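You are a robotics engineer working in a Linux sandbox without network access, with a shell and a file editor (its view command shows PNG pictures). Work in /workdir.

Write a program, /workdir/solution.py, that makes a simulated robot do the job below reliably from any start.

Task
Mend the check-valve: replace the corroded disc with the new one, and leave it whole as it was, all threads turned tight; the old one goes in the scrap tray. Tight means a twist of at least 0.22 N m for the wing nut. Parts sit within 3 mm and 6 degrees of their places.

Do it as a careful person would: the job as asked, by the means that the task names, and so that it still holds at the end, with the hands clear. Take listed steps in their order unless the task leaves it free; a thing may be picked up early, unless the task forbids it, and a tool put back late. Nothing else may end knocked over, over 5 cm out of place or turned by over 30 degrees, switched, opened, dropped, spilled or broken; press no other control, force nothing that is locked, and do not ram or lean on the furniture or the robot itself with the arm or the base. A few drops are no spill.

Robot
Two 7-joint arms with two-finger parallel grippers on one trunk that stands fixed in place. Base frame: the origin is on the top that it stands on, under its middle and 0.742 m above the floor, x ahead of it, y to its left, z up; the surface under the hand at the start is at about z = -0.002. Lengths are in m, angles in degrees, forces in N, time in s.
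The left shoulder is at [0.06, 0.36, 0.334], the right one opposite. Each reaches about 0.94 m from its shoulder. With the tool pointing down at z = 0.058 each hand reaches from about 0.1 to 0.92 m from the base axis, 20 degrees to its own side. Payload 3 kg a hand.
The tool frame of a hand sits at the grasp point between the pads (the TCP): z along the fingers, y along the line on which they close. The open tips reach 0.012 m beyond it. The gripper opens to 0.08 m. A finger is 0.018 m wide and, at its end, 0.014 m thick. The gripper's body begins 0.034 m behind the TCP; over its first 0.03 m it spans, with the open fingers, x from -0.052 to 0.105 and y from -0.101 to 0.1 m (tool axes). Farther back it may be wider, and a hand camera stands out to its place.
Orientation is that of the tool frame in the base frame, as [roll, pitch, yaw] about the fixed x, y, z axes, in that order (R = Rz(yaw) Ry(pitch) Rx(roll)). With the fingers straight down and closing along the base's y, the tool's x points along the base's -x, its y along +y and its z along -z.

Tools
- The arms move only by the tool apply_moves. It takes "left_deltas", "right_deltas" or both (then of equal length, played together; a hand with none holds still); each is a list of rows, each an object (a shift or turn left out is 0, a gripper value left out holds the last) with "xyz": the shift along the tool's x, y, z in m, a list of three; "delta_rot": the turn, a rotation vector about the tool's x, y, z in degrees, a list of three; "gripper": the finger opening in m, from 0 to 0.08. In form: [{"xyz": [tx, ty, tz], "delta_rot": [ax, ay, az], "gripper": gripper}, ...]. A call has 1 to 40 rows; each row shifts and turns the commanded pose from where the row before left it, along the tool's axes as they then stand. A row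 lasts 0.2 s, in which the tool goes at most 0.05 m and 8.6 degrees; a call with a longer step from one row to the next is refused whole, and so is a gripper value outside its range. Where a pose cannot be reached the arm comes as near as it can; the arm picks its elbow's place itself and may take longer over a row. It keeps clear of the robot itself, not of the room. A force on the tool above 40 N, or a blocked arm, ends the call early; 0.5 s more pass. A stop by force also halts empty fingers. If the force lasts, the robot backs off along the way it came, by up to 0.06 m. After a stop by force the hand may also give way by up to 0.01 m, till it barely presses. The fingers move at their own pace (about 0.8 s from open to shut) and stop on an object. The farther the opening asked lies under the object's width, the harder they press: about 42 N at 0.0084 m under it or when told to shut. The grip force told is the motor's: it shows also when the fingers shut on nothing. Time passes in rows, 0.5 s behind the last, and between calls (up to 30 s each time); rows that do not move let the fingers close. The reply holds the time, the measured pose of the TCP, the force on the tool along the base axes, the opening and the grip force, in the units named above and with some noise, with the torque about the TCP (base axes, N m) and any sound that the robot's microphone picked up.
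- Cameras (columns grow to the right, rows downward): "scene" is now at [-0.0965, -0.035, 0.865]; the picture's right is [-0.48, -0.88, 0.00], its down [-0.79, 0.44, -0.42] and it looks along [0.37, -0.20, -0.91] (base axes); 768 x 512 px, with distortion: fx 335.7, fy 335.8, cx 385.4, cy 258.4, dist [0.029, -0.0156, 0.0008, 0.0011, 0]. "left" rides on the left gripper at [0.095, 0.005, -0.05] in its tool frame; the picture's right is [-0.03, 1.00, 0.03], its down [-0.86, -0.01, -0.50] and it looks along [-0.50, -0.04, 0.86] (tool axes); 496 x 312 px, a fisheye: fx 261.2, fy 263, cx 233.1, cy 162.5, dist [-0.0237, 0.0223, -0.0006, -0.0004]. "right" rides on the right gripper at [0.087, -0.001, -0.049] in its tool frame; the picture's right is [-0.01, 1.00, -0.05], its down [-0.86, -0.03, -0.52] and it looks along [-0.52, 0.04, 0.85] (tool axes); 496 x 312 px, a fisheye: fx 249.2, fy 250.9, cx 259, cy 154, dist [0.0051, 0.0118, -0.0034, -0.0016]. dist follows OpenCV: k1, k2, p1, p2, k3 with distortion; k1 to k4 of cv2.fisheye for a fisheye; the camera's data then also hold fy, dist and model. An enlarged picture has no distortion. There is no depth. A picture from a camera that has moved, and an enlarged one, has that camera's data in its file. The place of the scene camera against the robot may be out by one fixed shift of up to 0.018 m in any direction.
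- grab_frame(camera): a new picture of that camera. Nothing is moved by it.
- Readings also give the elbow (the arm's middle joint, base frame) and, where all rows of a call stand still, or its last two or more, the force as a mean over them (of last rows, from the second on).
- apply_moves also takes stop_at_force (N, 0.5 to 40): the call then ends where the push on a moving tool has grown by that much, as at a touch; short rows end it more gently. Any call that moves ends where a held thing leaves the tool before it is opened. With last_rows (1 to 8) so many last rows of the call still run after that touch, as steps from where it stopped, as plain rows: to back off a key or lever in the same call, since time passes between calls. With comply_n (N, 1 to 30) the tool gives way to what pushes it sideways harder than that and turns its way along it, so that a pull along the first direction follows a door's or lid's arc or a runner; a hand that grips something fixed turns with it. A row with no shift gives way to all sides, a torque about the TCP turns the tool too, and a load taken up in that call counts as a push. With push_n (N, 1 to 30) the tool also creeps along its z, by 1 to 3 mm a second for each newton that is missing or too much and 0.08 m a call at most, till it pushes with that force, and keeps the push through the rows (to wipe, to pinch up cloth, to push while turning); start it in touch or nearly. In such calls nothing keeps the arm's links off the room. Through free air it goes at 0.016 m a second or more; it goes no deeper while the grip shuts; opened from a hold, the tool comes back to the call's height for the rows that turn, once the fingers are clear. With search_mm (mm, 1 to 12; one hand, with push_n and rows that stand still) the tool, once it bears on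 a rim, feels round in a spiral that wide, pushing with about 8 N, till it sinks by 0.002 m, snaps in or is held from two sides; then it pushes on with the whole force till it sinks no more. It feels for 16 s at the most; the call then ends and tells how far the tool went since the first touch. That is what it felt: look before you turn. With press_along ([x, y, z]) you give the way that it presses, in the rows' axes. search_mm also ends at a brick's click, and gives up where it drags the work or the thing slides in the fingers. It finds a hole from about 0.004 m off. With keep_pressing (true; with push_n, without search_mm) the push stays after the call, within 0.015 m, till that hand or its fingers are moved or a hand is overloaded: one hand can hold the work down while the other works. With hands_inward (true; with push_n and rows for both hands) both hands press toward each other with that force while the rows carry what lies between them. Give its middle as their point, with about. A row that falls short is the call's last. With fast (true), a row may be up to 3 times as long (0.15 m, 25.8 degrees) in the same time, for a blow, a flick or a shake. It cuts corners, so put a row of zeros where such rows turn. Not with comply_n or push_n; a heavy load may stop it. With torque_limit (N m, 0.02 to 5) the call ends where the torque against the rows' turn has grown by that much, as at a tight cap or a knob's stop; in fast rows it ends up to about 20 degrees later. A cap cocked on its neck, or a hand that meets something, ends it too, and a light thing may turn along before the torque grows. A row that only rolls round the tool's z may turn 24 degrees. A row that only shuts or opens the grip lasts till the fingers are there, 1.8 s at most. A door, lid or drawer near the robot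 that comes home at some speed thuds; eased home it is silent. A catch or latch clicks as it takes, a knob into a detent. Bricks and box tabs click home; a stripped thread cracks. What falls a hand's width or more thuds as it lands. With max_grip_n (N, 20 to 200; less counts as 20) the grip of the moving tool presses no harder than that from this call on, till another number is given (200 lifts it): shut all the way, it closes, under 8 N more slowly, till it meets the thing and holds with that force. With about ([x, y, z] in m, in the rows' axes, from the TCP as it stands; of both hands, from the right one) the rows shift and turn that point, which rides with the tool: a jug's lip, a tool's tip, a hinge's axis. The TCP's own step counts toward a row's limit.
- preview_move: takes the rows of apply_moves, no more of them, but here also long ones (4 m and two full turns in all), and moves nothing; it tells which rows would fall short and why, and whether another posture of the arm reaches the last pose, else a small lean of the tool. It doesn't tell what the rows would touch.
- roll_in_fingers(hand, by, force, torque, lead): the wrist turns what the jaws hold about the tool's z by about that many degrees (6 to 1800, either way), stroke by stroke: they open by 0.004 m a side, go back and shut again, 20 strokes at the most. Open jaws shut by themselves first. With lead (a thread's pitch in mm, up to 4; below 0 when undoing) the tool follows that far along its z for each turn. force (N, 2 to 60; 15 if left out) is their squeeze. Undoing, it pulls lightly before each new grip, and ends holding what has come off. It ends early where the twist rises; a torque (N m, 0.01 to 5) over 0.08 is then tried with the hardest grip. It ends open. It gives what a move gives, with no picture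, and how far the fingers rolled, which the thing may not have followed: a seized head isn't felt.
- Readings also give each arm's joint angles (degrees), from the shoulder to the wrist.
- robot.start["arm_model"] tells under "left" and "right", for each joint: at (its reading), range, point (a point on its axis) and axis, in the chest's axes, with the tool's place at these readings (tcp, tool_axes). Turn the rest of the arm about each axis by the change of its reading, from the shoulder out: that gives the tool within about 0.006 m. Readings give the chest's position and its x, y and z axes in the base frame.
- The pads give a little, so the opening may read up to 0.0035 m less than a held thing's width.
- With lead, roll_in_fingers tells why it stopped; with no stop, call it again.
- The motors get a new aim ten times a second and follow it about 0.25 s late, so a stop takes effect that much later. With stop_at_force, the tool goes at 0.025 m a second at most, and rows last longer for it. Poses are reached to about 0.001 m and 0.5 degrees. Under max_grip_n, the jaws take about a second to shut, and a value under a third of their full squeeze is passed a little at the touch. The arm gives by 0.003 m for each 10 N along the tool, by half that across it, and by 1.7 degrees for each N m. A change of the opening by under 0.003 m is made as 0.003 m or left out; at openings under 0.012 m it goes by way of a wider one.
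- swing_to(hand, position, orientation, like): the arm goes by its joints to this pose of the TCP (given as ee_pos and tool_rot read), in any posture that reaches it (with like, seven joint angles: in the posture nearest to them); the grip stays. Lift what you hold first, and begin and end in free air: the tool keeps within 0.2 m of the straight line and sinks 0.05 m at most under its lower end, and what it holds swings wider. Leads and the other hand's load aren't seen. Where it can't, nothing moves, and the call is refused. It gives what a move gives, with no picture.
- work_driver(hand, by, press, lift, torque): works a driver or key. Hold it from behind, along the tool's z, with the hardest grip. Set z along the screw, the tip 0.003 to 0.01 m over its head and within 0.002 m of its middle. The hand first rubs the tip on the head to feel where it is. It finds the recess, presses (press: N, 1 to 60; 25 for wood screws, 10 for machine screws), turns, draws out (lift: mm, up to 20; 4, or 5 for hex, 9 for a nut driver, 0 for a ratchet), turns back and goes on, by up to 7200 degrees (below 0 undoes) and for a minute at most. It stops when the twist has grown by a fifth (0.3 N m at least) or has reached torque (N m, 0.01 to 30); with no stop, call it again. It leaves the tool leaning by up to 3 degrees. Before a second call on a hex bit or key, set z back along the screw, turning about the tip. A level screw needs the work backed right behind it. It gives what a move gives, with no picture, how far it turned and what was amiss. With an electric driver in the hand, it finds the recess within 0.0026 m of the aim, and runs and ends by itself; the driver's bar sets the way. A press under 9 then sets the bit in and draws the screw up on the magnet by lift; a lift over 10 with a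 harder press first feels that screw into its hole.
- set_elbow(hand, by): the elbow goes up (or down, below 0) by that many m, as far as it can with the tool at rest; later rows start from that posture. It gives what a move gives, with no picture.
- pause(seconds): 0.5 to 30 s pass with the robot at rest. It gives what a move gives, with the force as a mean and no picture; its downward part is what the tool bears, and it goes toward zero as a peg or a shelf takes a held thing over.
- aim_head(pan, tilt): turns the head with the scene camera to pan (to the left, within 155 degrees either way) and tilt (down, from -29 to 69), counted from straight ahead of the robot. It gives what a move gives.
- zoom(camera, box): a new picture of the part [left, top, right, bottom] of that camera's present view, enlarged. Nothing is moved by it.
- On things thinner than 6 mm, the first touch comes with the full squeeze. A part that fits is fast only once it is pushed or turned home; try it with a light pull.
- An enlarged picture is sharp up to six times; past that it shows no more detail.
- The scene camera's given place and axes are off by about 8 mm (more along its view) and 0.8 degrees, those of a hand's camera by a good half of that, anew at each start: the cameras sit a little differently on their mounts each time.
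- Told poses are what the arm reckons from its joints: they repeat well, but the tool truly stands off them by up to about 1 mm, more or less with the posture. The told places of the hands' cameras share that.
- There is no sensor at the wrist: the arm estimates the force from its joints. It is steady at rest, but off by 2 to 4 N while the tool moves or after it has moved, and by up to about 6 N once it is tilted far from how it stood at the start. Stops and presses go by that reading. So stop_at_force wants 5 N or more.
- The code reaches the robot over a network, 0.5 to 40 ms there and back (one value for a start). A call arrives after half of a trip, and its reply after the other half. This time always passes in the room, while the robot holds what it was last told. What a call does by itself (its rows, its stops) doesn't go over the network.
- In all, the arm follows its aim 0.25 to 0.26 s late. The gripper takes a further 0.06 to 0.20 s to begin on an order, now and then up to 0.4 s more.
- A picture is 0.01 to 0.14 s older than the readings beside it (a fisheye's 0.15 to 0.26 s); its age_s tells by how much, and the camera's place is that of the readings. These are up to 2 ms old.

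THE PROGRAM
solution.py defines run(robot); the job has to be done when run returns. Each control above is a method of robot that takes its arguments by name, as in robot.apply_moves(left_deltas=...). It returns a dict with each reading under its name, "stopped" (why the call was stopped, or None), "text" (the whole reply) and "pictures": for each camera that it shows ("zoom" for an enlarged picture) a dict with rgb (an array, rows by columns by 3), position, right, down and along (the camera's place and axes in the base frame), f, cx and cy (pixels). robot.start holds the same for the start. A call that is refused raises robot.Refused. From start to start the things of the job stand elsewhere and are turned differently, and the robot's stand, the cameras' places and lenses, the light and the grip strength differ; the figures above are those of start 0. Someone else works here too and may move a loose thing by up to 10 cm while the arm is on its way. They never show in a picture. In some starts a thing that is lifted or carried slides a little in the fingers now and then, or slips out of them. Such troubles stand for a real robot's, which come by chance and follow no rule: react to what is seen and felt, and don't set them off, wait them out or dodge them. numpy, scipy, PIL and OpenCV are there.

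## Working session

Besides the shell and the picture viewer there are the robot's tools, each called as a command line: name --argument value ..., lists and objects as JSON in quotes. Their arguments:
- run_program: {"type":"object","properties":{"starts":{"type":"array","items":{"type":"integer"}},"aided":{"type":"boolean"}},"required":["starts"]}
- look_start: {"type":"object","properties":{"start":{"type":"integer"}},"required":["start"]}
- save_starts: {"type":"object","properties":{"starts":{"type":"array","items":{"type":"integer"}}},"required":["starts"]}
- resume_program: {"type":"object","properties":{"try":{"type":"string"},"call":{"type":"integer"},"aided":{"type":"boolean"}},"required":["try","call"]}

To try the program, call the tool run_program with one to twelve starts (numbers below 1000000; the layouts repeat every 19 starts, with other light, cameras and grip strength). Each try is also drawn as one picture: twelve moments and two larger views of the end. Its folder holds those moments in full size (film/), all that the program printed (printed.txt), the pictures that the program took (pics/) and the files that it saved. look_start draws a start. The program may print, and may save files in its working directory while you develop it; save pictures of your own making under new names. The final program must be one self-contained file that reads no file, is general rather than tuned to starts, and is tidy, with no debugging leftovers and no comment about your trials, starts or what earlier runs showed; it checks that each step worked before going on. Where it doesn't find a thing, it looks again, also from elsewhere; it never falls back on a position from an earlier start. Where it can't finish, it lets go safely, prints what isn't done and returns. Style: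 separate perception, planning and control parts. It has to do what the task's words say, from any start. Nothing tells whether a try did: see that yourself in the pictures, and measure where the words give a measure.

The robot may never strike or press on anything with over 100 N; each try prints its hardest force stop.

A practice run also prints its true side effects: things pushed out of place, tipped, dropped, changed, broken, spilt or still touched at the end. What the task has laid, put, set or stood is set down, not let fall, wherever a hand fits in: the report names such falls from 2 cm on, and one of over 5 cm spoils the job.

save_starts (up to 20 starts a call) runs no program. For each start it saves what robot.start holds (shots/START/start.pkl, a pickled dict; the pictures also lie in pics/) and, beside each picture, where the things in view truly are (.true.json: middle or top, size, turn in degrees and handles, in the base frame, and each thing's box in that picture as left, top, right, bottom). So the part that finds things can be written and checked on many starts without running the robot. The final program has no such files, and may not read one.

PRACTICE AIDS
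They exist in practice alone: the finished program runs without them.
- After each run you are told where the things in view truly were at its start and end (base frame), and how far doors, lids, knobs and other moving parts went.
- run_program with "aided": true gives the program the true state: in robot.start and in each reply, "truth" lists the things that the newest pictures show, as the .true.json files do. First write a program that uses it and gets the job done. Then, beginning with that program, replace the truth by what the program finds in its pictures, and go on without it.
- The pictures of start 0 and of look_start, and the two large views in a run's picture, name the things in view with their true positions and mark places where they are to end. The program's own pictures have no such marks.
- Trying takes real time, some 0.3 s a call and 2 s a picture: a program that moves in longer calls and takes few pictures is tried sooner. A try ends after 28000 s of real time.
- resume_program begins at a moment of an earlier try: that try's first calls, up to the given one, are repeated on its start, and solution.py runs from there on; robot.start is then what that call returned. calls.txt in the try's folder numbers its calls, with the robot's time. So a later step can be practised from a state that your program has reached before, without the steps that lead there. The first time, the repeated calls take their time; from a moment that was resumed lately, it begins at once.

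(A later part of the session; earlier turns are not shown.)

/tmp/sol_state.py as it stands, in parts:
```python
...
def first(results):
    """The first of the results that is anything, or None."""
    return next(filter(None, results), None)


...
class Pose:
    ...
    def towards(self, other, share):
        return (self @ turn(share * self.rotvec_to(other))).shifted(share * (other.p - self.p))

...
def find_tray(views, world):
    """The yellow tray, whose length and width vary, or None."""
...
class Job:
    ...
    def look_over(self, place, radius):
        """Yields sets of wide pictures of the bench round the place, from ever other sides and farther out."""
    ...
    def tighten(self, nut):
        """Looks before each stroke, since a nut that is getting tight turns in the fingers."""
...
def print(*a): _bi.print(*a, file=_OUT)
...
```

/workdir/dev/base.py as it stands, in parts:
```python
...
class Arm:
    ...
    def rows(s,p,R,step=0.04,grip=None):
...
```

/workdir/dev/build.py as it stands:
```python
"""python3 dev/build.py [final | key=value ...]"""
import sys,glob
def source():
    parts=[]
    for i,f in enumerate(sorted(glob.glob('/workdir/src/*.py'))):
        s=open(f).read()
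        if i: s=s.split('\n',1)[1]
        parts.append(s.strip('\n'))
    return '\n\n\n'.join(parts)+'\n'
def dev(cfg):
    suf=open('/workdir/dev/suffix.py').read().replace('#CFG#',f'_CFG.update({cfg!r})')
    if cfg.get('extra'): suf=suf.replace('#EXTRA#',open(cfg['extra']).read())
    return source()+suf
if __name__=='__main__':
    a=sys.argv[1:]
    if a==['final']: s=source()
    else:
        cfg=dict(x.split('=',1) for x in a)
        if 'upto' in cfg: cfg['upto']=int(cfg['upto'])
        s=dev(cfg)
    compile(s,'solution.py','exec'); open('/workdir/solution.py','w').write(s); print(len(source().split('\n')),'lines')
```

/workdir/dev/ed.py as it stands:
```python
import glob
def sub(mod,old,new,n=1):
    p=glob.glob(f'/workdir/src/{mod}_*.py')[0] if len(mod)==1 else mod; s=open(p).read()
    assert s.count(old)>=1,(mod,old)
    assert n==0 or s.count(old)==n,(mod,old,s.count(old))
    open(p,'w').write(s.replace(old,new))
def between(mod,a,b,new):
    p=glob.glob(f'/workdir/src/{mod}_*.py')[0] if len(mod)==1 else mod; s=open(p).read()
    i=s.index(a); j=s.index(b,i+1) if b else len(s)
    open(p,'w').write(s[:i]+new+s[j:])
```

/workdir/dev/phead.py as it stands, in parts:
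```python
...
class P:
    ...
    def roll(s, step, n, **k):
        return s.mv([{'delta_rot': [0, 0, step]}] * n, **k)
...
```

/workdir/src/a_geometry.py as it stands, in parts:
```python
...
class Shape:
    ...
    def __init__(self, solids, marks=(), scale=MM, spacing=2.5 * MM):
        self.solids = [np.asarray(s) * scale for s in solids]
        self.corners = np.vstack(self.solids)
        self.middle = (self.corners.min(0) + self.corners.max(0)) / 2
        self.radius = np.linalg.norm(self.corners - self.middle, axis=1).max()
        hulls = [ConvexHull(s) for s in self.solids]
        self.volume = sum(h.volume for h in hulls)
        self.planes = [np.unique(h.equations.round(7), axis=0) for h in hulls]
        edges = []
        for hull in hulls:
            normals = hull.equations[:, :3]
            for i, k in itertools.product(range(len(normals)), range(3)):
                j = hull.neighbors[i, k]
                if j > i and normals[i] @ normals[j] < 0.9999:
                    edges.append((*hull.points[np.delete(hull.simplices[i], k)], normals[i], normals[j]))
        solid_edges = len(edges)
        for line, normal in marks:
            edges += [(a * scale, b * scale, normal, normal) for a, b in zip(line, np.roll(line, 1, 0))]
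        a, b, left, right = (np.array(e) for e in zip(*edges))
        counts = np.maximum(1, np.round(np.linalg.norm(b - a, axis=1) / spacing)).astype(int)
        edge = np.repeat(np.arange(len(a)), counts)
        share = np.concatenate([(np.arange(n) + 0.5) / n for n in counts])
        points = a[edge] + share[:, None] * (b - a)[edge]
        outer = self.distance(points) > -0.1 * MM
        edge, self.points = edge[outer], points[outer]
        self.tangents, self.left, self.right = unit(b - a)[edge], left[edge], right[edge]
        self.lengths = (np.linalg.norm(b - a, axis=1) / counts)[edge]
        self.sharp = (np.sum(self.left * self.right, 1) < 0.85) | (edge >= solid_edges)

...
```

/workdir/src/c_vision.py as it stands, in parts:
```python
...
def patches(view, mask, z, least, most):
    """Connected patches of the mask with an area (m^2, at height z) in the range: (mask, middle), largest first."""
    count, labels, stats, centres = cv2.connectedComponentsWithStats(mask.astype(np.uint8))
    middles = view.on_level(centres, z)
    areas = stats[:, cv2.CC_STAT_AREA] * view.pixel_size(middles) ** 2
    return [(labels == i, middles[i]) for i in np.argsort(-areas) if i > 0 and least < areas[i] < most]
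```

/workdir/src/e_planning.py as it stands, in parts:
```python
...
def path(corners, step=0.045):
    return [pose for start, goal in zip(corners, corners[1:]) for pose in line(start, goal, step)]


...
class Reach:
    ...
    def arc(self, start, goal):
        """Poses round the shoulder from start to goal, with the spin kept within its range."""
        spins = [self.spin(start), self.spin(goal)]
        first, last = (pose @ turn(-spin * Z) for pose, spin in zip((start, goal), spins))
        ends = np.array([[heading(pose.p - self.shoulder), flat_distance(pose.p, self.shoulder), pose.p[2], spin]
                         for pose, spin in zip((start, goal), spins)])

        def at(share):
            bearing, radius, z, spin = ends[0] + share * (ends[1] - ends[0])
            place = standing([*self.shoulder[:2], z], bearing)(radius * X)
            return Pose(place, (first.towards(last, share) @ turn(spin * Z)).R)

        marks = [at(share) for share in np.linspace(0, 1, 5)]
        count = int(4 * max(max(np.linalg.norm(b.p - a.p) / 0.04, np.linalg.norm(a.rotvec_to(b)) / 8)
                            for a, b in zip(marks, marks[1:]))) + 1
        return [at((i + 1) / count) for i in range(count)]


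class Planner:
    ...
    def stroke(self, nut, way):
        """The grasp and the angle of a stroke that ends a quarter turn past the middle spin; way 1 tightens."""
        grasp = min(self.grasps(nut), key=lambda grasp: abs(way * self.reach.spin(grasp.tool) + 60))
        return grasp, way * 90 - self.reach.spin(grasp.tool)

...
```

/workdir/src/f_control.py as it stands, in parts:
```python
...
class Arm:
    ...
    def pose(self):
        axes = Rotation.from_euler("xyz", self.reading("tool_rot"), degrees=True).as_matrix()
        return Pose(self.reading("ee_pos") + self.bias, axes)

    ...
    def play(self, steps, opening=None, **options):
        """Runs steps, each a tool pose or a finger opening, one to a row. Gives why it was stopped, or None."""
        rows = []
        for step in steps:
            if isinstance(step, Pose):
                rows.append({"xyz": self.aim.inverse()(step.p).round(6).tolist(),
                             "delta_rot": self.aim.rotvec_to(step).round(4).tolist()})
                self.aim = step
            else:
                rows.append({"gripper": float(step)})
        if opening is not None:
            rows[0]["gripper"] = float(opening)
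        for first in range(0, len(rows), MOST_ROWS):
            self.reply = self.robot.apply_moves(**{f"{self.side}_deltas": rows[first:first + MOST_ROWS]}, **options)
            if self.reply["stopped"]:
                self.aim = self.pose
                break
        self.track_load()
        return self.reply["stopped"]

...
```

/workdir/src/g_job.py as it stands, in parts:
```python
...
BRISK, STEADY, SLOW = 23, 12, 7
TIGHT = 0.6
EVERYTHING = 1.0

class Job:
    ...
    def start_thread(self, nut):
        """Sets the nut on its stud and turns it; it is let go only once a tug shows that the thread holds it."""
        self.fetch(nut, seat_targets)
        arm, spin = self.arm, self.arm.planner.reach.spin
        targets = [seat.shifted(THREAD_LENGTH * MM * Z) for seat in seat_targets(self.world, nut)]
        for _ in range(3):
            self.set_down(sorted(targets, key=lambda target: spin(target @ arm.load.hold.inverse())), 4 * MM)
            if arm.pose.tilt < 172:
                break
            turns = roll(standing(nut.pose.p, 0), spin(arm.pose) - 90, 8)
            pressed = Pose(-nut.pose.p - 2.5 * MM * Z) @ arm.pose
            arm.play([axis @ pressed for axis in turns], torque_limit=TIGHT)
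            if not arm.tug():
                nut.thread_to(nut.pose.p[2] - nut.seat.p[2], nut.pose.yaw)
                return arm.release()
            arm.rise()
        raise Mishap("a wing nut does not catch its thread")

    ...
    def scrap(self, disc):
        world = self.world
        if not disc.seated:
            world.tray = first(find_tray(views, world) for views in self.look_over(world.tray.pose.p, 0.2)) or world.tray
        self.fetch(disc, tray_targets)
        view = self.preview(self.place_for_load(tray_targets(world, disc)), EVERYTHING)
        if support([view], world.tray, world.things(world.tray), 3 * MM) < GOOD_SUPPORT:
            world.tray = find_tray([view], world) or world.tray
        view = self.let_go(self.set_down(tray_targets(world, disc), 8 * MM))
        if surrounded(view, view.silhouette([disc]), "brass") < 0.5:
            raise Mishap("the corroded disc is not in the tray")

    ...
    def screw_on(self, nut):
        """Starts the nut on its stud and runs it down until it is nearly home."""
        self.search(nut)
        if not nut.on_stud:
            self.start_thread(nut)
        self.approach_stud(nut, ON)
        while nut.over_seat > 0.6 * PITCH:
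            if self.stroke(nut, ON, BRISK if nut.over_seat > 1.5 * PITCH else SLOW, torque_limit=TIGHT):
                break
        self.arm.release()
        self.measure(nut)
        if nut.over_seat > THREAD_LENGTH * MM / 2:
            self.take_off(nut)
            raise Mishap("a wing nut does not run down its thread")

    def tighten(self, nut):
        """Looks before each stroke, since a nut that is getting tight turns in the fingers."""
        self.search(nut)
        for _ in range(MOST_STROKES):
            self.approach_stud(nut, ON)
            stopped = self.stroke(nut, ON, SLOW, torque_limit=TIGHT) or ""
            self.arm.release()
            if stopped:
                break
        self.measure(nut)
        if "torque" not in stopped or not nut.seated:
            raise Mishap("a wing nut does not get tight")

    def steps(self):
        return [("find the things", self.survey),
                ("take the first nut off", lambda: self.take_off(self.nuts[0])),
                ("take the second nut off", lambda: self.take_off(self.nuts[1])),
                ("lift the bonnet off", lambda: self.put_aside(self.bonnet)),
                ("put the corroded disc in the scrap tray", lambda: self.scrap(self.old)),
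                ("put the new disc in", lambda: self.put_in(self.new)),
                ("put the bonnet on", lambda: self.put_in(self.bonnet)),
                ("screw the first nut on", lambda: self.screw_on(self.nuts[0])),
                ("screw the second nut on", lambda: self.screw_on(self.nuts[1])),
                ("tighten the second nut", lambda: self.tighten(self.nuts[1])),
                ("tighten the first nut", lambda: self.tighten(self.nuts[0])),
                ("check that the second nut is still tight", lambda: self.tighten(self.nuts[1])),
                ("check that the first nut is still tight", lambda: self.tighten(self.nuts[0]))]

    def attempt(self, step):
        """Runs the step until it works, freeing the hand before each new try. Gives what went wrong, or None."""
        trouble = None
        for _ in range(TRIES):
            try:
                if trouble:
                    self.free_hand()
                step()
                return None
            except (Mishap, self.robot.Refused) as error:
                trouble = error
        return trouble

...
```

```bash
cd /workdir && sed -n '/== take_off/,/== put_aside valve/p' runs/041_start57/debug.txt | cut -c1-135 | grep -v "match\|bare\|lowered"; python3 - <<'E'
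import pickle
L=pickle.load(open('runs/041_start57/log.pkl','rb'))
print(L[335][2]['text']); print([k for k in L[335][2]])
E
```

```text
[33] 72s == take_off wing nut left
[35] 83s stud h 0.23 (was 0.00) yaw -0 dyaw -0 sup 0.82 err [0.1 0.6 0.7] yaw -0.1 tilt 0.0/0 #16
[37] 88s twist -1 -90 dz -0.6 h 0.5 w 14.8 F [-1.6 -4.5 -0.5] T -0.13 err [0.2 0.7 0.9] yaw 21.5 tilt 0.0/0
[42] 98s stud h 0.29 (was 0.46) yaw 45 dyaw -21 sup 0.84 err [0.1 0.5 0.8] yaw 0.1 tilt 0.0/0 #17
[44] 104s twist -1 -91 dz 0.0 h 1.0 w 15.5 F [ 2.6 -4.8  0.7] T 0.0 err [0.2 0.7 0.5] yaw 0.4 tilt 0.0/0
[47] 112s twist -1 -90 dz -0.6 h 1.6 w 15.5 F [ 3.  -4.9  0.8] T 0.09 err [0.2 0.7 0.1] yaw 1.5 tilt 0.0/0
[50] 120s twist -1 -91 dz -0.6 h 2.2 w 15.5 F [ 2.7 -5.3  0.1] T -0.09 err [0.2 0.7 0.7] yaw 1.9 tilt 0.0/0
[53] 128s twist -1 -91 dz -0.3 h 2.9 w 15.5 F [ 2.8 -6.8  1.7] T -0.05 err [0.2 0.7 0.4] yaw 2.0 tilt 0.0/0
[56] 136s twist -1 -90 dz -0.2 h 3.5 w 15.5 F [ 0.7 -3.5 -0.8] T -0.11 err [ 0.2  0.7 -0. ] yaw 1.6 tilt 0.0/0
[59] 144s twist -1 -90 dz 0.3 h 4.1 w 15.5 F [ 2.8 -4.1  1. ] T -0.01 err [0.2 0.7 0.6] yaw 1.9 tilt 0.0/0
[62] 152s twist -1 -90 dz 0.4 h 4.7 w 15.5 F [ 2.9 -4.9  1. ] T 0.05 err [0.2 0.7 0.2] yaw 1.7 tilt 0.0/0
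[65] 160s twist -1 -90 dz -0.1 h 5.4 w 15.5 F [ 2.7 -2.6  1.6] T -0.12 err [0.2 0.7 0.9] yaw 2.9 tilt 0.0/0
[68] 168s twist -1 -90 dz -0.1 h 6.0 w 15.5 F [ 2.7 -5.9  0. ] T -0.09 err [0.2 0.7 0.5] yaw 3.6 tilt 0.0/0
[71] 176s twist -1 -90 dz 0.1 h 6.6 w 15.5 F [ 2.  -2.3  1. ] T -0.06 err [0.2 0.7 0.1] yaw 3.6 tilt 0.0/0
[74] 184s twist -1 -90 dz -0.5 h 7.2 w 15.5 F [ 3.1 -6.4  0.5] T 0.06 err [0.2 0.7 0.7] yaw 4.6 tilt 0.0/0
[77] 192s twist -1 -91 dz -0.4 h 7.9 w 15.5 F [ 3.8 -5.1  0.6] T -0.01 err [0.2 0.7 0.4] yaw 5.0 tilt 0.0/0
[80] 200s twist -1 -90 dz 0.1 h 8.5 w 15.5 F [ 2.9 -5.4  0.2] T -0.08 err [0.2 0.7 1. ] yaw 7.7 tilt 0.0/0
[83] 208s twist -1 -90 dz 0.5 h 9.1 w 14.8 F [-0.2  0.2 -0.2] T -0.04 err [-0.8 -0.3 -0.4] yaw 20.6 tilt 0.0/0
[84] 209s tug True dz 0.0 F [-0.5 -0.2 -1.7] None
[86] 210s held wing nut shift [-0.9  0.1 -0.1] turn [-0.3 -0.3 21. ] sup 0.86 err [ 0.9 -0.2 -0.2] yaw -0.5 tilt 0.6/0 | assumed err [ 
[91] 218s held wing nut shift [ 0.2  0.1 -0.4] turn [ 0.   0.2 -0. ] sup 0.84 err [ 0.1  0.2 -0. ] yaw 0.4 tilt 0.1/1 | assumed err [ 0
   [92] apply_moves stopped in row 14 (left hand): the force on the tool changed by as much as was asked; now lies on the row's line, a
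[95] 224s == put_aside wing nut left
[95] 224s == take_off wing nut left
[97] 228s stud h 0.21 (was 0.00) yaw -0 dyaw -0 sup 0.80 err [-0.1  0.3  0.7] yaw -0.1 tilt 0.0/0 #22
[99] 234s twist -1 -90 dz -0.4 h 0.4 w 15.5 F [-0.6 -0.3 -2.7] T -0.02 err [ 0.1  0.4 -0.1] yaw 0.1 tilt 0.0/0
[104] 244s stud h 0.50 (was 0.43) yaw 63 dyaw -0 sup 0.83 err [ 0.1  0.5 -0. ] yaw 0.7 tilt 0.0/0 #23
[106] 250s twist -1 -90 dz 0.4 h 1.1 w 15.5 F [-1.8 -2.4  0.1] T -0.03 err [0.1 0.4 0.6] yaw -0.1 tilt 0.0/0
[109] 258s twist -1 -90 dz -0.1 h 1.8 w 15.5 F [ 0.2 -2.4 -0.6] T -0.17 err [0.1 0.4 0.2] yaw 0.1 tilt 0.0/0
[112] 266s twist -1 -90 dz 0.1 h 2.4 w 15.5 F [-0.8 -0.5 -0.2] T -0.03 err [0.1 0.4 0.9] yaw 0.3 tilt 0.0/0
[115] 274s twist -1 -90 dz 0.4 h 3.0 w 15.5 F [-1.4  0.   0.9] T -0.06 err [0.1 0.4 0.5] yaw 1.3 tilt 0.0/0
[118] 282s twist -1 -90 dz 0.1 h 3.6 w 15.5 F [-3.  -1.8  0. ] T -0.01 err [0.1 0.4 0.1] yaw 1.1 tilt 0.0/0
[121] 290s twist -1 -91 dz -0.3 h 4.3 w 15.5 F [-0.5 -1.3 -0.3] T 0.07 err [0.1 0.4 0.7] yaw 1.6 tilt 0.0/0
[124] 299s twist -1 -90 dz -0.3 h 4.9 w 15.5 F [ 0.9 -0.8 -2.3] T 0.06 err [0.1 0.4 0.4] yaw 1.6 tilt 0.0/0
[127] 307s twist -1 -90 dz 1.0 h 5.5 w 15.5 F [-1.4  1.2  2.6] T 0.03 err [0.1 0.4 1. ] yaw 1.8 tilt 0.0/0
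[130] 316s twist -1 -90 dz -0.6 h 6.1 w 15.5 F [ 0.  -1.4 -3.1] T 0.12 err [0.1 0.4 0.6] yaw 2.3 tilt 0.0/0
[133] 325s twist -1 -90 dz 1.1 h 6.8 w 15.5 F [-0.5  0.4  2.7] T 0.09 err [0.1 0.4 0.2] yaw 3.0 tilt 0.0/0
[136] 333s twist -1 -90 dz -0.2 h 7.4 w 15.5 F [ 0.5 -1.1 -3.6] T -0.05 err [0.1 0.4 0.9] yaw 3.4 tilt 0.0/0
[139] 341s twist -1 -90 dz 0.8 h 8.0 w 15.5 F [-1.5 -3.7 -1.3] T -0.03 err [0.1 0.4 0.5] yaw 3.8 tilt 0.0/0
[142] 349s twist -1 -90 dz 0.7 h 8.6 w 15.5 F [-0.3 -1.8  0. ] T -0.05 err [0.1 0.4 1.1] yaw 4.0 tilt 0.0/0
[145] 357s twist -1 -90 dz 1.6 h 9.3 w 15.5 F [-1.4  0.5  0.5] T -0.08 err [-0.9 -0.6 -0.3] yaw 5.3 tilt 0.0/0
[146] 358s tug True dz 1.0 F [-0.3  0.9 -0.3] None
[148] 360s held wing nut shift [-0.8 -0.2 -0.1] turn [ 0.  -0.2  4.8] sup 0.82 err [ 0.2 -0.5  0.4] yaw 0.5 tilt 0.2/0 | assumed err [-
[152] 367s held wing nut shift [0.1 0.3 0.3] turn [-0.   0.1  0. ] sup 0.80 err [ 0.  -0.3 -0.3] yaw 0.4 tilt 0.2/0 | assumed err [-0. 
   [153] apply_moves stopped in row 14 (left hand): the force on the tool changed by as much as was asked; now lies on the row's line, 
[156] 374s == put_aside wing nut left
[156] 374s == put_aside bonnet left
[162] 385s held bonnet shift [ 0.5 -0.2 -0.3] turn [0.  0.4 0.3] sup 0.73 err [-0.1  0.2 -0.6] yaw -0.2 tilt 0.4/0 | assumed err [-0.2 
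[166] 394s held bonnet shift [-0.3 -0.3  0.3] turn [ 0.  -0.5 -0.2] sup 0.78 err [ 0.  -0.7 -0.4] yaw 0.1 tilt 0.4/0 | assumed err [-0.
   [167] apply_moves stopped in row 16 (left hand): the force on the tool changed by as much as was asked; now lies on the row's line, 
[170] 402s == scrap corroded disc left
[176] 415s held corroded disc shift [ 1.5 -0.3 -0.1] turn [ 0.  -0.4 -0.1] sup 0.61 err [-0.7 -0.3  1.6] yaw -0.1 tilt 0.4/0 | assumed 
[178] 420s tray seen 0.80 err [ 0.1  2.7 -0.1] yaw 89.4 tilt 0.0/0 #35
[180] 423s held corroded disc shift [-0.3  0.1  0.3] turn [-0.  -0.3 -0.3] sup 0.60 err [-0.1 -0.6  0.7] yaw 0.3 tilt 0.5/0 | assumed e
   [181] apply_moves stopped in row 15 (left hand): the force on the tool changed by as much as was asked; now lies on the row's line, 
[184] 430s == put_in new disc left
[190] 441s held new disc shift [ 0.3 -0.4 -0.5] turn [-0.  -0.3 -1.1] sup 0.85 err [-0.6  0.4  0.1] yaw -23.3 tilt 0.3/0 | assumed err 
[192] 444s held new disc shift [0.1 0.2 0.1] turn [-0.   0.2 -0.7] sup 0.79 err [-0.9  0.   0.5] yaw -22.5 tilt 0.1/0 | assumed err [-1
   [193] apply_moves stopped in row 26 (left hand): the force on the tool changed by as much as was asked; now lies on the row's line, 
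[196] 453s == put_in bonnet left
[202] 464s held bonnet shift [ 0.  -0.4 -0. ] turn [ 0.  -0.1  0.3] sup 0.80 err [ 0.1 -1.1 -0.7] yaw -0.0 tilt 0.1/0 | assumed err [ 0
[204] 471s held bonnet shift [-0.2  0.2 -0.1] turn [0.  0.3 0.2] sup 0.72 err [-0.5 -0.2 -0.1] yaw -0.4 tilt 0.5/0 | assumed err [-0.6 
   [205] apply_moves stopped in row 22 (left hand): the force on the tool changed by as much as was asked; now lies on the row's line, 
[208] 479s == screw_on wing nut left
[214] 489s held wing nut shift [-0.7 -0.3 -0.4] turn [-0.  -0.2 -0. ] sup 0.81 err [ 0.2 -1.4  0.4] yaw 1.1 tilt 0.2/0 | assumed err [-
[216] 493s held wing nut shift [ 0.6  0.2 -0.2] turn [ 0.   0.1 -0. ] sup 0.80 err [0.1 0.5 0.2] yaw 0.9 tilt 0.3/0 | assumed err [0.6 
   [217] apply_moves stopped in row 13 (left hand): the force on the tool changed by as much as was asked; now lies on the row's line, 
   [218] apply_moves the left tool went since the first touch: [0.0, 0.0, -0.0002] stopped in row 2 (left hand): it sank and bears agai
[218] 505s felt [ 0.1 -0.1  8.8] F [ 0.3 -0.5  1.4] err [0.4 0.5 0.2] yaw 0.5 tilt 0.7/0
[220] 512s tug False dz -4.0 F [ 1.  -5.2 -9.4] err [-0.3  0.7  0.4] yaw 0.6 tilt 0.7/0
[225] 523s stud h 7.91 (was 7.95) yaw 67 dyaw -0 sup 0.82 err [0.1 0.4 0.4] yaw 0.4 tilt 0.0/0 #49
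[227] 529s twist 1 90 dz 0.3 h 7.3 w 15.5 F [0.  0.5 2.1] T 0.09 err [ 0.2  0.7 -0.2] yaw 1.4 tilt 0.0/0
[229] 536s twist 1 90 dz 0.5 h 6.7 w 15.5 F [-3.2 -1.2  1. ] T 0.03 err [0.2 0.7 0.1] yaw 1.3 tilt 0.0/0
[231] 543s twist 1 90 dz 0.6 h 6.0 w 15.5 F [-1.8 -2.8  3.2] T -0.05 err [0.2 0.7 0.5] yaw 1.3 tilt 0.0/0
[233] 550s twist 1 90 dz 0.5 h 5.4 w 15.5 F [-0.8  0.9  0.9] T -0.1 err [ 0.2  0.7 -0.1] yaw 1.7 tilt 0.0/0
[235] 556s twist 1 90 dz 0.7 h 4.8 w 15.5 F [-2.4 -2.9  1.2] T 0.08 err [0.2 0.7 0.3] yaw 1.6 tilt 0.0/0
[237] 563s twist 1 90 dz 0.9 h 4.2 w 15.5 F [-3.  -1.5  3.6] T 0.02 err [0.2 0.7 0.7] yaw 1.6 tilt 0.0/0
[239] 570s twist 1 90 dz 0.4 h 3.5 w 15.5 F [-2.8  0.9  1.3] T 0.08 err [0.2 0.7 0. ] yaw 2.3 tilt 0.0/0
[241] 578s twist 1 90 dz 0.9 h 2.9 w 15.5 F [-1.1  0.8  4. ] T 0.03 err [0.2 0.7 0.4] yaw 2.7 tilt 0.0/0
[243] 584s twist 1 90 dz 0.3 h 2.3 w 15.5 F [0.1 0.4 0.2] T -0.02 err [ 0.2  0.7 -0.2] yaw 3.6 tilt 0.0/0
[245] 591s twist 1 89 dz 0.6 h 1.7 w 15.5 F [-1.5  1.1  2.3] T -0.09 err [0.2 0.7 0.2] yaw 4.0 tilt 0.0/0
[247] 601s twist 1 90 dz 0.3 h 1.0 w 15.5 F [-1.2 -3.1  0.9] T -0.06 err [0.2 0.7 0.5] yaw 4.2 tilt 0.0/0
[249] 612s twist 1 90 dz 1.1 h 0.4 w 15.5 F [-3.1 -0.1  4.1] T 0.03 err [ 0.2  0.7 -0.1] yaw 4.5 tilt 0.0/0
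[252] 615s stud h 0.85 (was 0.41) yaw 62 dyaw -4 sup 0.83 err [0.1 0.6 0.3] yaw 0.5 tilt 0.0/0 #50
[252] 615s == screw_on wing nut left
[259] 629s held wing nut shift [-0.3 -0.1 -0.1] turn [-0.  -0.2 -0.1] sup 0.83 err [ 1.  -0.8  0.4] yaw 0.8 tilt 0.2/0 | assumed err [ 
[261] 634s held wing nut shift [ 0.1 -0.1  0. ] turn [ 0.  -0.1 -0. ] sup 0.84 err [ 1.2  0.1 -0.4] yaw 0.7 tilt 0.4/0 | assumed err [ 
   [262] apply_moves stopped in row 13 (left hand): the force on the tool changed by as much as was asked; now lies on the row's line, 
   [263] apply_moves the left tool went since the first touch: [0.0, 0.0, -0.0001] stopped in row 2 (left hand): it sank and bears agai
[263] 642s felt [ 0.7 -0.3  8.6] F [-0.7 -1.2  1.6] err [0.8 0.2 0.1] yaw 0.3 tilt 0.4/0
[265] 648s tug False dz -3.9 F [-2.5  0.8 -8.6] err [-0.7  1.   0.3] yaw 0.6 tilt 0.4/0
[270] 660s stud h 8.04 (was 7.76) yaw 64 dyaw 0 sup 0.80 err [0.2 0.5 0.5] yaw 0.7 tilt 0.0/0 #54
[272] 666s twist 1 90 dz 0.4 h 7.4 w 15.5 F [ 3.  -3.8  1.1] T -0.09 err [ 0.1  0.4 -0.1] yaw 1.1 tilt 0.0/0
[274] 673s twist 1 90 dz 0.7 h 6.8 w 15.5 F [ 1.5 -2.6  2.6] T -0.01 err [0.1 0.4 0.3] yaw 1.2 tilt 0.0/0
[276] 679s twist 1 90 dz 0.5 h 6.2 w 15.5 F [ 4.2 -2.9  1.5] T 0.0 err [0.1 0.4 0.6] yaw 1.8 tilt 0.0/0
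[278] 687s twist 1 90 dz 0.1 h 5.5 w 15.5 F [ 3.  -3.3  0.8] T -0.09 err [0.1 0.4 0. ] yaw 2.0 tilt 0.0/0
[280] 694s twist 1 90 dz -0.0 h 4.9 w 15.5 F [ 3.4 -4.5  1.1] T -0.03 err [0.1 0.4 0.4] yaw 2.9 tilt 0.0/0
[282] 701s twist 1 90 dz 0.7 h 4.3 w 15.5 F [ 2.8 -4.7  0.8] T 0.01 err [ 0.1  0.4 -0.2] yaw 4.3 tilt 0.0/0
[284] 709s twist 1 90 dz 0.7 h 3.7 w 15.5 F [ 2.5 -3.3  0.9] T 0.16 err [0.1 0.4 0.1] yaw 4.1 tilt 0.0/0
[286] 716s twist 1 90 dz 0.5 h 3.0 w 15.5 F [ 1.2 -2.8  1.1] T -0.06 err [0.1 0.4 0.5] yaw 5.9 tilt 0.0/0
[288] 723s twist 1 90 dz 0.9 h 2.4 w 15.5 F [ 1.2 -2.7  2.8] T 0.07 err [ 0.1  0.4 -0.1] yaw 5.8 tilt 0.0/0
[290] 730s twist 1 90 dz 1.1 h 1.8 w 15.5 F [ 2.8 -0.5  0.4] T 0.03 err [0.1 0.4 0.3] yaw 6.3 tilt 0.0/0
[292] 740s twist 1 90 dz 0.5 h 1.2 w 15.5 F [ 3.1 -5.8  1.6] T -0.04 err [0.1 0.4 0.6] yaw 7.0 tilt 0.0/0
[294] 750s twist 1 90 dz 0.9 h 0.5 w 15.5 F [ 4.  -5.6  1.5] T -0.01 err [0.1 0.4 0. ] yaw 8.2 tilt 0.0/0
[297] 754s stud h 1.13 (was 0.54) yaw 56 dyaw -8 sup 0.81 err [0.1 0.4 0.6] yaw 0.5 tilt 0.0/0 #55
[297] 754s == tighten wing nut left
[299] 761s stud h 0.71 (was 1.13) yaw 56 dyaw 0 sup 0.83 err [0.2 0.4 0.2] yaw 0.7 tilt 0.0/0 #56
[301] 770s twist 1 90 dz 0.6 h 0.1 w 15.5 F [ 3.  -2.6  0.1] T -0.01 err [0.1 0.4 0.6] yaw 1.0 tilt 0.0/0
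[306] 782s stud h -0.15 (was 0.11) yaw 63 dyaw 0 sup 0.82 err [0.2 0.4 0.3] yaw 0.1 tilt 0.0/0 #57
   [308] apply_moves stopped in row 15 (left hand): the torque grew by the amount asked; is now the measured one
[308] 789s twist 1 -1 dz 0.0 h 0.0 w 14.8 F [-0.8 -2.4  0.2] T 0.08 err [0.1 0.4 0.5] yaw -28.7 tilt 0.0/0
[311] 792s stud h -0.04 (was 0.00) yaw 3 dyaw 29 sup 0.84 err [-0.2  0.5  0.5] yaw 0.4 tilt 0.0/0 #58
[311] 792s == tighten wing nut left
[313] 796s stud h 0.77 (was 0.85) yaw 63 dyaw 0 sup 0.83 err [0.1 0.3 0.3] yaw 0.6 tilt 0.0/0 #59
[315] 809s twist 1 89 dz 0.4 h 0.2 w 14.8 F [-0.9 -0.1  0.8] T 0.18 err [0.2 0.7 0.7] yaw -29.6 tilt 0.0/0
[319] 818s stud h 0.29 (was 0.16) yaw -83 dyaw 29 sup 0.83 err [0.1 0.3 0.8] yaw -0.2 tilt 0.0/0 #60
   [321] apply_moves stopped in row 8 (left hand): the torque grew by the amount asked; is now the measured one
[321] 825s twist 1 -82 dz 0.0 h 0.2 w 14.8 F [-0.4 -0.4  0.3] T 0.03 err [0.2 0.7 0.6] yaw -27.9 tilt 0.0/0
[324] 828s stud h 0.11 (was 0.16) yaw 86 dyaw 28 sup 0.81 err [0.  0.4 0.6] yaw 0.2 tilt 0.0/0 #61
[324] 828s == tighten wing nut left
[326] 831s stud h 0.14 (was -0.04) yaw 4 dyaw 0 sup 0.82 err [-0.1  0.3  0.6] yaw 0.6 tilt 0.0/0 #62
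   [328] apply_moves stopped in row 7 (left hand): the torque grew by the amount asked; is now the measured one
[328] 837s twist 1 1 dz 0.0 h 0.0 w 15.1 F [ 1.1 -0.7  0.7] T 0.24 err [0.1 0.4 0.5] yaw -30.7 tilt 0.0/0
[331] 839s stud h 0.08 (was 0.03) yaw 3 dyaw 31 sup 0.84 err [-0.3  0.5  0.6] yaw 0.2 tilt 0.0/0 #63
[331] 839s == tighten wing nut left
[333] 845s stud h 0.20 (was 0.11) yaw 87 dyaw 0 sup 0.83 err [0.2 0.1 0.7] yaw 0.7 tilt 0.0/0 #64
   [335] apply_moves stopped in row 9 (left hand): the torque grew by the amount asked; is now the measured one
[335] 852s twist 1 -60 dz 0.0 h 0.0 w 15.1 F [-0.6 -0.2  1.2] T 0.11 err [0.2 0.7 0.5] yaw -31.0 tilt 0.0/0
[338] 854s stud h 0.23 (was 0.02) yaw 67 dyaw 31 sup 0.83 err [-0.1  0.4  0.7] yaw -0.3 tilt 0.0/0 #65
The valve has its new disc and is closed tight; the corroded disc is in the scrap tray.
[338] 854s == free_hand  left
clock: 851.5
left_ee_pos: [0.2601, -0.1786, 0.0928]
left_tool_rot: [-179.8, 0.4, 125.2]
left_ft_force: [-0.6, -0.2, 1.2]
left_torque: [0.14, 0.08, 0.11]
left_gripper_width: 0.0151
left_grip_force: 39.9
left_joint angles: [60.6, 26.3, 8.7, 122.1, -7.2, 31.6, 19.8]
left_elbow: [0.1541, 0.168, 0.581]
right_ee_pos: [-0.322, -0.7419, 0.3999]
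right_tool_rot: [-179.8, 0.1, 45.1]
right_ft_force: [0.2, -0.8, -0.6]
right_torque: [-0.11, -0.05, -0.08]
right_gripper_width: 0.0799
right_grip_force: 0.1
right_joint angles: [-121.9, -3.8, -12.7, 112.8, -1.1, 70.8, 0.7]
right_elbow: [0.013, -0.4008, 0.655]
left joints allow a turn about the tool's z of: [260.0, -130.0]
chest position: [0.0, -0.0001, 0.3341]
chest axes: [[1.0, 0.0, 0.0], [0.0, 1.0, 0.0], [0.0, 0.0, 1.0]]
head pan, tilt: [-41.2, 61.7]
stopped in row 9 (left hand): the torque grew by the amount asked; the commanded pose is now the measured one
['stopped', 'text', 'clock', 'left_ee_pos', 'left_tool_rot', 'left_ft_force', 'left_torque', 'left_gripper_width', 'left_grip_force', 'left_joint angles', 'left_elbow', 'right_ee_pos', 'right_tool_rot', 'right_ft_force', 'right_torque', 'right_gripper_width', 'right_grip_force', 'right_joint angles', 'right_elbow', "left joints allow a turn about the tool's z of", 'chest position', 'chest axes', 'head pan, tilt', 'stopped in row 9 (left hand)', 'truth', 'pictures']
```

```bash
cd /workdir/dev && python3 - <<'E'
import sys; sys.path.insert(0,'.')
from ed import *
sub('g','TIGHT = 0.6\n','SNUG, TIGHT = 0.6, 1.0  # N m; well over the twist asked for, since the torque is only estimated from the joints\n')
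sub('g','arm.play([axis @ pressed for axis in turns], torque_limit=TIGHT)','arm.play([axis @ pressed for axis in turns], torque_limit=SNUG)')
sub('g','else SLOW, torque_limit=TIGHT):','else SLOW, torque_limit=SNUG):')
sub('g','def tighten(self, nut):','def tighten(self, nut, twist):')
sub('g','self.stroke(nut, ON, SLOW, torque_limit=TIGHT) or ""','self.stroke(nut, ON, SLOW, torque_limit=twist) or ""')
between('g','                ("tighten the second nut"','    def attempt','''                ("draw the second nut snug", lambda: self.tighten(self.nuts[1], SNUG)),
                ("tighten the first nut", lambda: self.tighten(self.nuts[0], TIGHT)),
                ("tighten the second nut", lambda: self.tighten(self.nuts[1], TIGHT)),
                ("check that the first nut is still tight", lambda: self.tighten(self.nuts[0], TIGHT))]

''')
sub('g','except (Mishap, self.robot.Refused) as error:','except (Mishap, self.robot.Refused, ValueError) as error:')
sub('g','''            world.tray = first(find_tray(views, world) for views in self.look_over(world.tray.pose.p, 0.2)) or world.tray
''','''            looks = self.look_over(world.tray.pose.p, 0.2)
            world.tray = first(find_tray(views, world) for views in looks) or world.tray
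''')
sub('f','''        for first in range(0, len(rows), MOST_ROWS):
            self.reply = self.robot.apply_moves(**{f"{self.side}_deltas": rows[first:first + MOST_ROWS]}, **options)''','''        for done in range(0, len(rows), MOST_ROWS):
            self.reply = self.robot.apply_moves(**{f"{self.side}_deltas": rows[done:done + MOST_ROWS]}, **options)''')
sub('e','first, last = (pose @ turn','before, after = (pose @ turn')
sub('e','(first.towards(last, share) @','(before.towards(after, share) @')
sub('a','''        for line, normal in marks:
            edges += [(a * scale, b * scale, normal, normal) for a, b in zip(line, np.roll(line, 1, 0))]''','''        for loop, normal in marks:
            edges += [(a * scale, b * scale, normal, normal) for a, b in zip(loop, np.roll(loop, 1, 0))]''')
sub('c','count, labels, stats, centres = cv2','_, labels, stats, centres = cv2')
E
cd .. && python3 /tmp/unused.py; awk 'length>120{print FILENAME": "FNR": "length}' src/*.py; python3 dev/build.py
```

```text
unused ['run']
attrs never read set()
seat_targets unused {'world'} shadow set()
1808 lines
```

run_program --starts '[65,66,67,68,69,72]' --aided true

```text
start 65: the program ran to its end; ended at 745 s after 305 calls; force stops 0; side effects: none; picture: runs/060_start65/film.png
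truly, at the start (base frame, m): new disc middle [0.264, -0.146, 0.027], turned -137.0 degrees; valve bonnet middle [0.371, -0.196, 0.082], turned -86.0 degrees; wing nut middle [0.367, -0.141, 0.082], turned -86.0 degrees; wing nut middle [0.375, -0.251, 0.084], turned 166.0 degrees; scrap tray top [0.331, -0.417, -0.004], turned -65.0 degrees; scrap tray middle [0.331, -0.417, 0.006], turned -65.0 degrees; valve leaflet middle [0.591, -0.296, 0.123], turned -98.0 degrees; clamping nut middle [0.291, -0.605, 0.0], turned -71.0 degrees; clamping nut middle [0.42, -0.609, 0.0], turned -130.0 degrees; channel plate middle [0.192, -0.708, 0.006], turned -83.0 degrees; channel plate middle [0.381, -0.754, 0.008], turned -86.0 degrees
truly, at the end (base frame, m): valve bonnet middle [0.372, -0.196, 0.081], turned -85.0 degrees; wing nut middle [0.367, -0.141, 0.082], turned 146.0 degrees; wing nut middle [0.375, -0.251, 0.082], turned -104.0 degrees; corroded disc middle [0.331, -0.406, 0.031], turned -85.0 degrees; scrap tray top [0.331, -0.417, -0.004], turned -65.0 degrees; injector leaflet middle [0.501, 0.563, 0.123], turned -83.0 degrees; cap nut middle [0.36, 0.301, 0.025], turned -66.0 degrees; nozzle middle [0.299, 0.435, 0.022], turned -127.0 degrees; stop disc middle [0.296, 0.371, -0.002], turned -60.0 degrees
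The valve has its new disc and is closed tight; the corroded disc is in the scrap tray.
calls 306 clock 745 real 632 cpu 35

start 66: the program ran to its end; ended at 775 s after 308 calls; force stops 0; side effects: none; picture: runs/060_start66/film.png
truly, at the start (base frame, m): new disc middle [0.405, -0.091, 0.027], turned -158.0 degrees; valve bonnet middle [0.404, -0.222, 0.083], turned -85.0 degrees; wing nut middle [0.398, -0.166, 0.083], turned -85.0 degrees; wing nut middle [0.409, -0.278, 0.085], turned -178.0 degrees; scrap tray top [0.356, -0.437, -0.005], turned -64.0 degrees; valve leaflet middle [0.638, -0.092, 0.121], turned -89.0 degrees; scrap tray middle [0.356, -0.437, 0.006], turned -64.0 degrees; clamping nut middle [0.349, -0.646, 0.0], turned -76.0 degrees; clamping nut middle [0.416, -0.645, 0.0], turned -92.0 degrees; channel plate middle [0.411, -0.78, 0.008], turned -93.0 degrees; channel plate middle [0.335, -0.788, 0.008], turned -85.0 degrees; channel plate middle [0.274, -0.806, 0.008], turned -85.0 degrees; plate rest middle [0.386, -0.803, -0.001], turned -88.0 degrees; channel plate middle [0.531, -0.775, 0.008], turned -85.0 degrees
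truly, at the end (base frame, m): new disc middle [0.404, -0.222, 0.055], turned -158.0 degrees; valve bonnet middle [0.403, -0.222, 0.082], turned -85.0 degrees; wing nut middle [0.398, -0.166, 0.083], turned -36.0 degrees; wing nut middle [0.409, -0.279, 0.083], turned -149.0 degrees; corroded disc middle [0.346, -0.421, 0.031], turned 125.0 degrees; scrap tray top [0.356, -0.437, -0.005], turned -64.0 degrees; injector leaflet middle [0.525, 0.468, 0.121], turned -67.0 degrees; cap nut middle [0.334, 0.316, 0.021], turned -53.0 degrees; nozzle middle [0.341, 0.388, 0.02], turned -75.0 degrees
The valve has its new disc and is closed tight; the corroded disc is in the scrap tray.
calls 309 clock 774 real 665 cpu 35

start 67: the program ran to its end; ended at 858 s after 352 calls; force stops 0; side effects: none; picture: runs/060_start67/film.png
truly, at the start (base frame, m): new disc middle [0.239, -0.171, 0.029], turned 147.0 degrees; valve bonnet middle [0.342, -0.281, 0.084], turned -95.0 degrees; wing nut middle [0.347, -0.225, 0.085], turned -95.0 degrees; wing nut middle [0.336, -0.338, 0.086], turned 162.0 degrees; scrap tray top [0.254, -0.472, -0.004], turned -102.0 degrees; valve leaflet middle [0.563, -0.19, 0.127], turned -93.0 degrees; scrap tray middle [0.254, -0.472, 0.008], turned -102.0 degrees; clamping nut middle [0.25, -0.653, 0.0], turned -91.0 degrees; clamping nut middle [0.178, -0.682, 0.0], turned -120.0 degrees; cap nut middle [0.427, 0.216, 0.021], turned -134.0 degrees
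truly, at the end (base frame, m): valve bonnet middle [0.341, -0.282, 0.084], turned -95.0 degrees; wing nut middle [0.347, -0.225, 0.085], turned 160.0 degrees; wing nut middle [0.336, -0.338, 0.085], turned -88.0 degrees; corroded disc middle [0.28, -0.48, 0.033], turned -94.0 degrees; scrap tray top [0.254, -0.472, -0.004], turned -102.0 degrees; injector leaflet middle [0.6, 0.403, 0.127], turned -98.0 degrees; cap nut middle [0.427, 0.216, 0.021], turned -134.0 degrees; nozzle middle [0.371, 0.275, 0.021], turned -87.0 degrees; stop disc middle [0.296, 0.333, -0.002], turned -110.0 degrees; copper ring middle [0.284, 0.266, 0.011], turned -81.0 degrees
[121] the wing nut left the fingers
[136] the wing nut left the fingers
The valve has its new disc and is closed tight; the corroded disc is in the scrap tray.
calls 353 clock 858 real 729 cpu 61

start 68: the program ran to its end; ended at 880 s after 358 calls; force stops 0; side effects: none; picture: runs/060_start68/film.png
truly, at the start (base frame, m): new disc middle [0.485, -0.258, 0.028], turned -71.0 degrees; valve bonnet middle [0.356, -0.297, 0.085], turned -96.0 degrees; wing nut middle [0.362, -0.24, 0.085], turned -96.0 degrees; wing nut middle [0.349, -0.355, 0.086], turned -37.0 degrees; scrap tray top [0.364, -0.522, -0.005], turned -140.0 degrees; scrap tray middle [0.364, -0.522, 0.006], turned -140.0 degrees; clamping nut middle [0.275, -0.702, -0.001], turned -88.0 degrees; clamping nut middle [0.21, -0.695, -0.001], turned -114.0 degrees; valve leaflet middle [0.608, -0.326, 0.116], turned -96.0 degrees; channel plate middle [0.376, -0.818, 0.001], turned -81.0 degrees; channel plate middle [0.263, -0.847, 0.006], turned -96.0 degrees; cap nut middle [0.423, 0.202, 0.023], turned -83.0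 degrees
truly, at the end (base frame, m): new disc middle [0.356, -0.297, 0.056], turned -71.0 degrees; valve bonnet middle [0.356, -0.297, 0.084], turned -96.0 degrees; wing nut middle [0.362, -0.24, 0.085], turned 176.0 degrees; wing nut middle [0.349, -0.355, 0.085], turned -67.0 degrees; corroded disc middle [0.364, -0.519, 0.032], turned -96.0 degrees; scrap tray top [0.364, -0.522, -0.005], turned -140.0 degrees; injector leaflet middle [0.627, 0.42, 0.116], turned -88.0 degrees; nozzle middle [0.49, 0.302, 0.021], turned -170.0 degrees; cap nut middle [0.423, 0.202, 0.023], turned -83.0 degrees; copper ring middle [0.353, 0.225, 0.01], turned -96.0 degrees; ring peg middle [0.353, 0.225, 0.002], turned -96.0 degrees; stop disc middle [0.29, 0.333, -0.003], turned -61.0 degrees
[203] the bonnet is not where it was
The valve has its new disc and is closed tight; the corroded disc is in the scrap tray.
calls 359 clock 880 real 730 cpu 46

start 69: the program ran to its end; ended at 829 s after 342 calls; force stops 0; side effects: none; picture: runs/060_start69/film.png
truly, at the start (base frame, m): new disc middle [0.172, -0.201, 0.03], turned 89.0 degrees; valve bonnet middle [0.353, -0.282, 0.084], turned -85.0 degrees; wing nut middle [0.348, -0.227, 0.084], turned -85.0 degrees; wing nut middle [0.358, -0.337, 0.085], turned 12.0 degrees; scrap tray top [0.256, -0.52, -0.002], turned -107.0 degrees; valve leaflet middle [0.551, -0.304, 0.119], turned -101.0 degrees; scrap tray middle [0.256, -0.52, 0.008], turned -107.0 degrees; clamping nut middle [0.357, -0.692, 0.002], turned -59.0 degrees; clamping nut middle [0.24, -0.701, 0.002], turned -85.0 degrees
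truly, at the end (base frame, m): new disc middle [0.353, -0.282, 0.056], turned 74.0 degrees; valve bonnet middle [0.353, -0.282, 0.084], turned -85.0 degrees; wing nut middle [0.348, -0.227, 0.085], turned 96.0 degrees; wing nut middle [0.358, -0.337, 0.085], turned -103.0 degrees; corroded disc middle [0.282, -0.527, 0.033], turned -115.0 degrees; scrap tray top [0.256, -0.52, -0.002], turned -107.0 degrees; injector leaflet middle [0.453, 0.443, 0.119], turned -84.0 degrees; cap nut middle [0.303, 0.242, 0.027], turned -30.0 degrees; nozzle middle [0.311, 0.325, 0.024], turned -135.0 degrees
The valve has its new disc and is closed tight; the corroded disc is in the scrap tray.
calls 343 clock 830 real 692 cpu 36

start 72: the program ran to its end; ended at 911 s after 368 calls; force stops 0; side effects: none; picture: runs/060_start72/film.png
truly, at the start (base frame, m): new disc middle [0.166, -0.073, 0.028], turned 167.0 degrees; valve bonnet middle [0.363, -0.201, 0.083], turned -84.0 degrees; wing nut middle [0.357, -0.145, 0.085], turned -25.0 degrees; wing nut middle [0.369, -0.256, 0.086], turned -73.0 degrees; scrap tray top [0.383, -0.441, -0.003], turned -105.0 degrees; scrap tray middle [0.383, -0.441, 0.008], turned -105.0 degrees; valve leaflet middle [0.585, -0.306, 0.124], turned -88.0 degrees; clamping nut middle [0.401, -0.604, 0.001], turned -59.0 degrees; clamping nut middle [0.311, -0.608, 0.001], turned -56.0 degrees; channel plate middle [0.392, -0.758, 0.009], turned -84.0 degrees; plate rest middle [0.373, -0.763, 0.0], turned -108.0 degrees; channel plate middle [0.487, -0.78, 0.009], turned -102.0 degrees; channel plate middle [0.253, -0.758, 0.009], turned -88.0 degrees; channel plate middle [0.321, -0.788, 0.009], turned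 -87.0 degrees
truly, at the end (base frame, m): valve bonnet middle [0.364, -0.201, 0.083], turned -85.0 degrees; wing nut middle [0.357, -0.145, 0.084], turned 125.0 degrees; wing nut middle [0.369, -0.257, 0.084], turned -27.0 degrees; corroded disc middle [0.382, -0.431, 0.032], turned 96.0 degrees; scrap tray top [0.383, -0.441, -0.003], turned -105.0 degrees; injector leaflet middle [0.473, 0.562, 0.124], turned -81.0 degrees; cap nut middle [0.358, 0.262, 0.021], turned -27.0 degrees; nozzle middle [0.33, 0.436, 0.022], turned -89.0 degrees
[193] the bonnet left the fingers
The valve has its new disc and is closed tight; the corroded disc is in the scrap tray.
calls 369 clock 911 real 785 cpu 48
```

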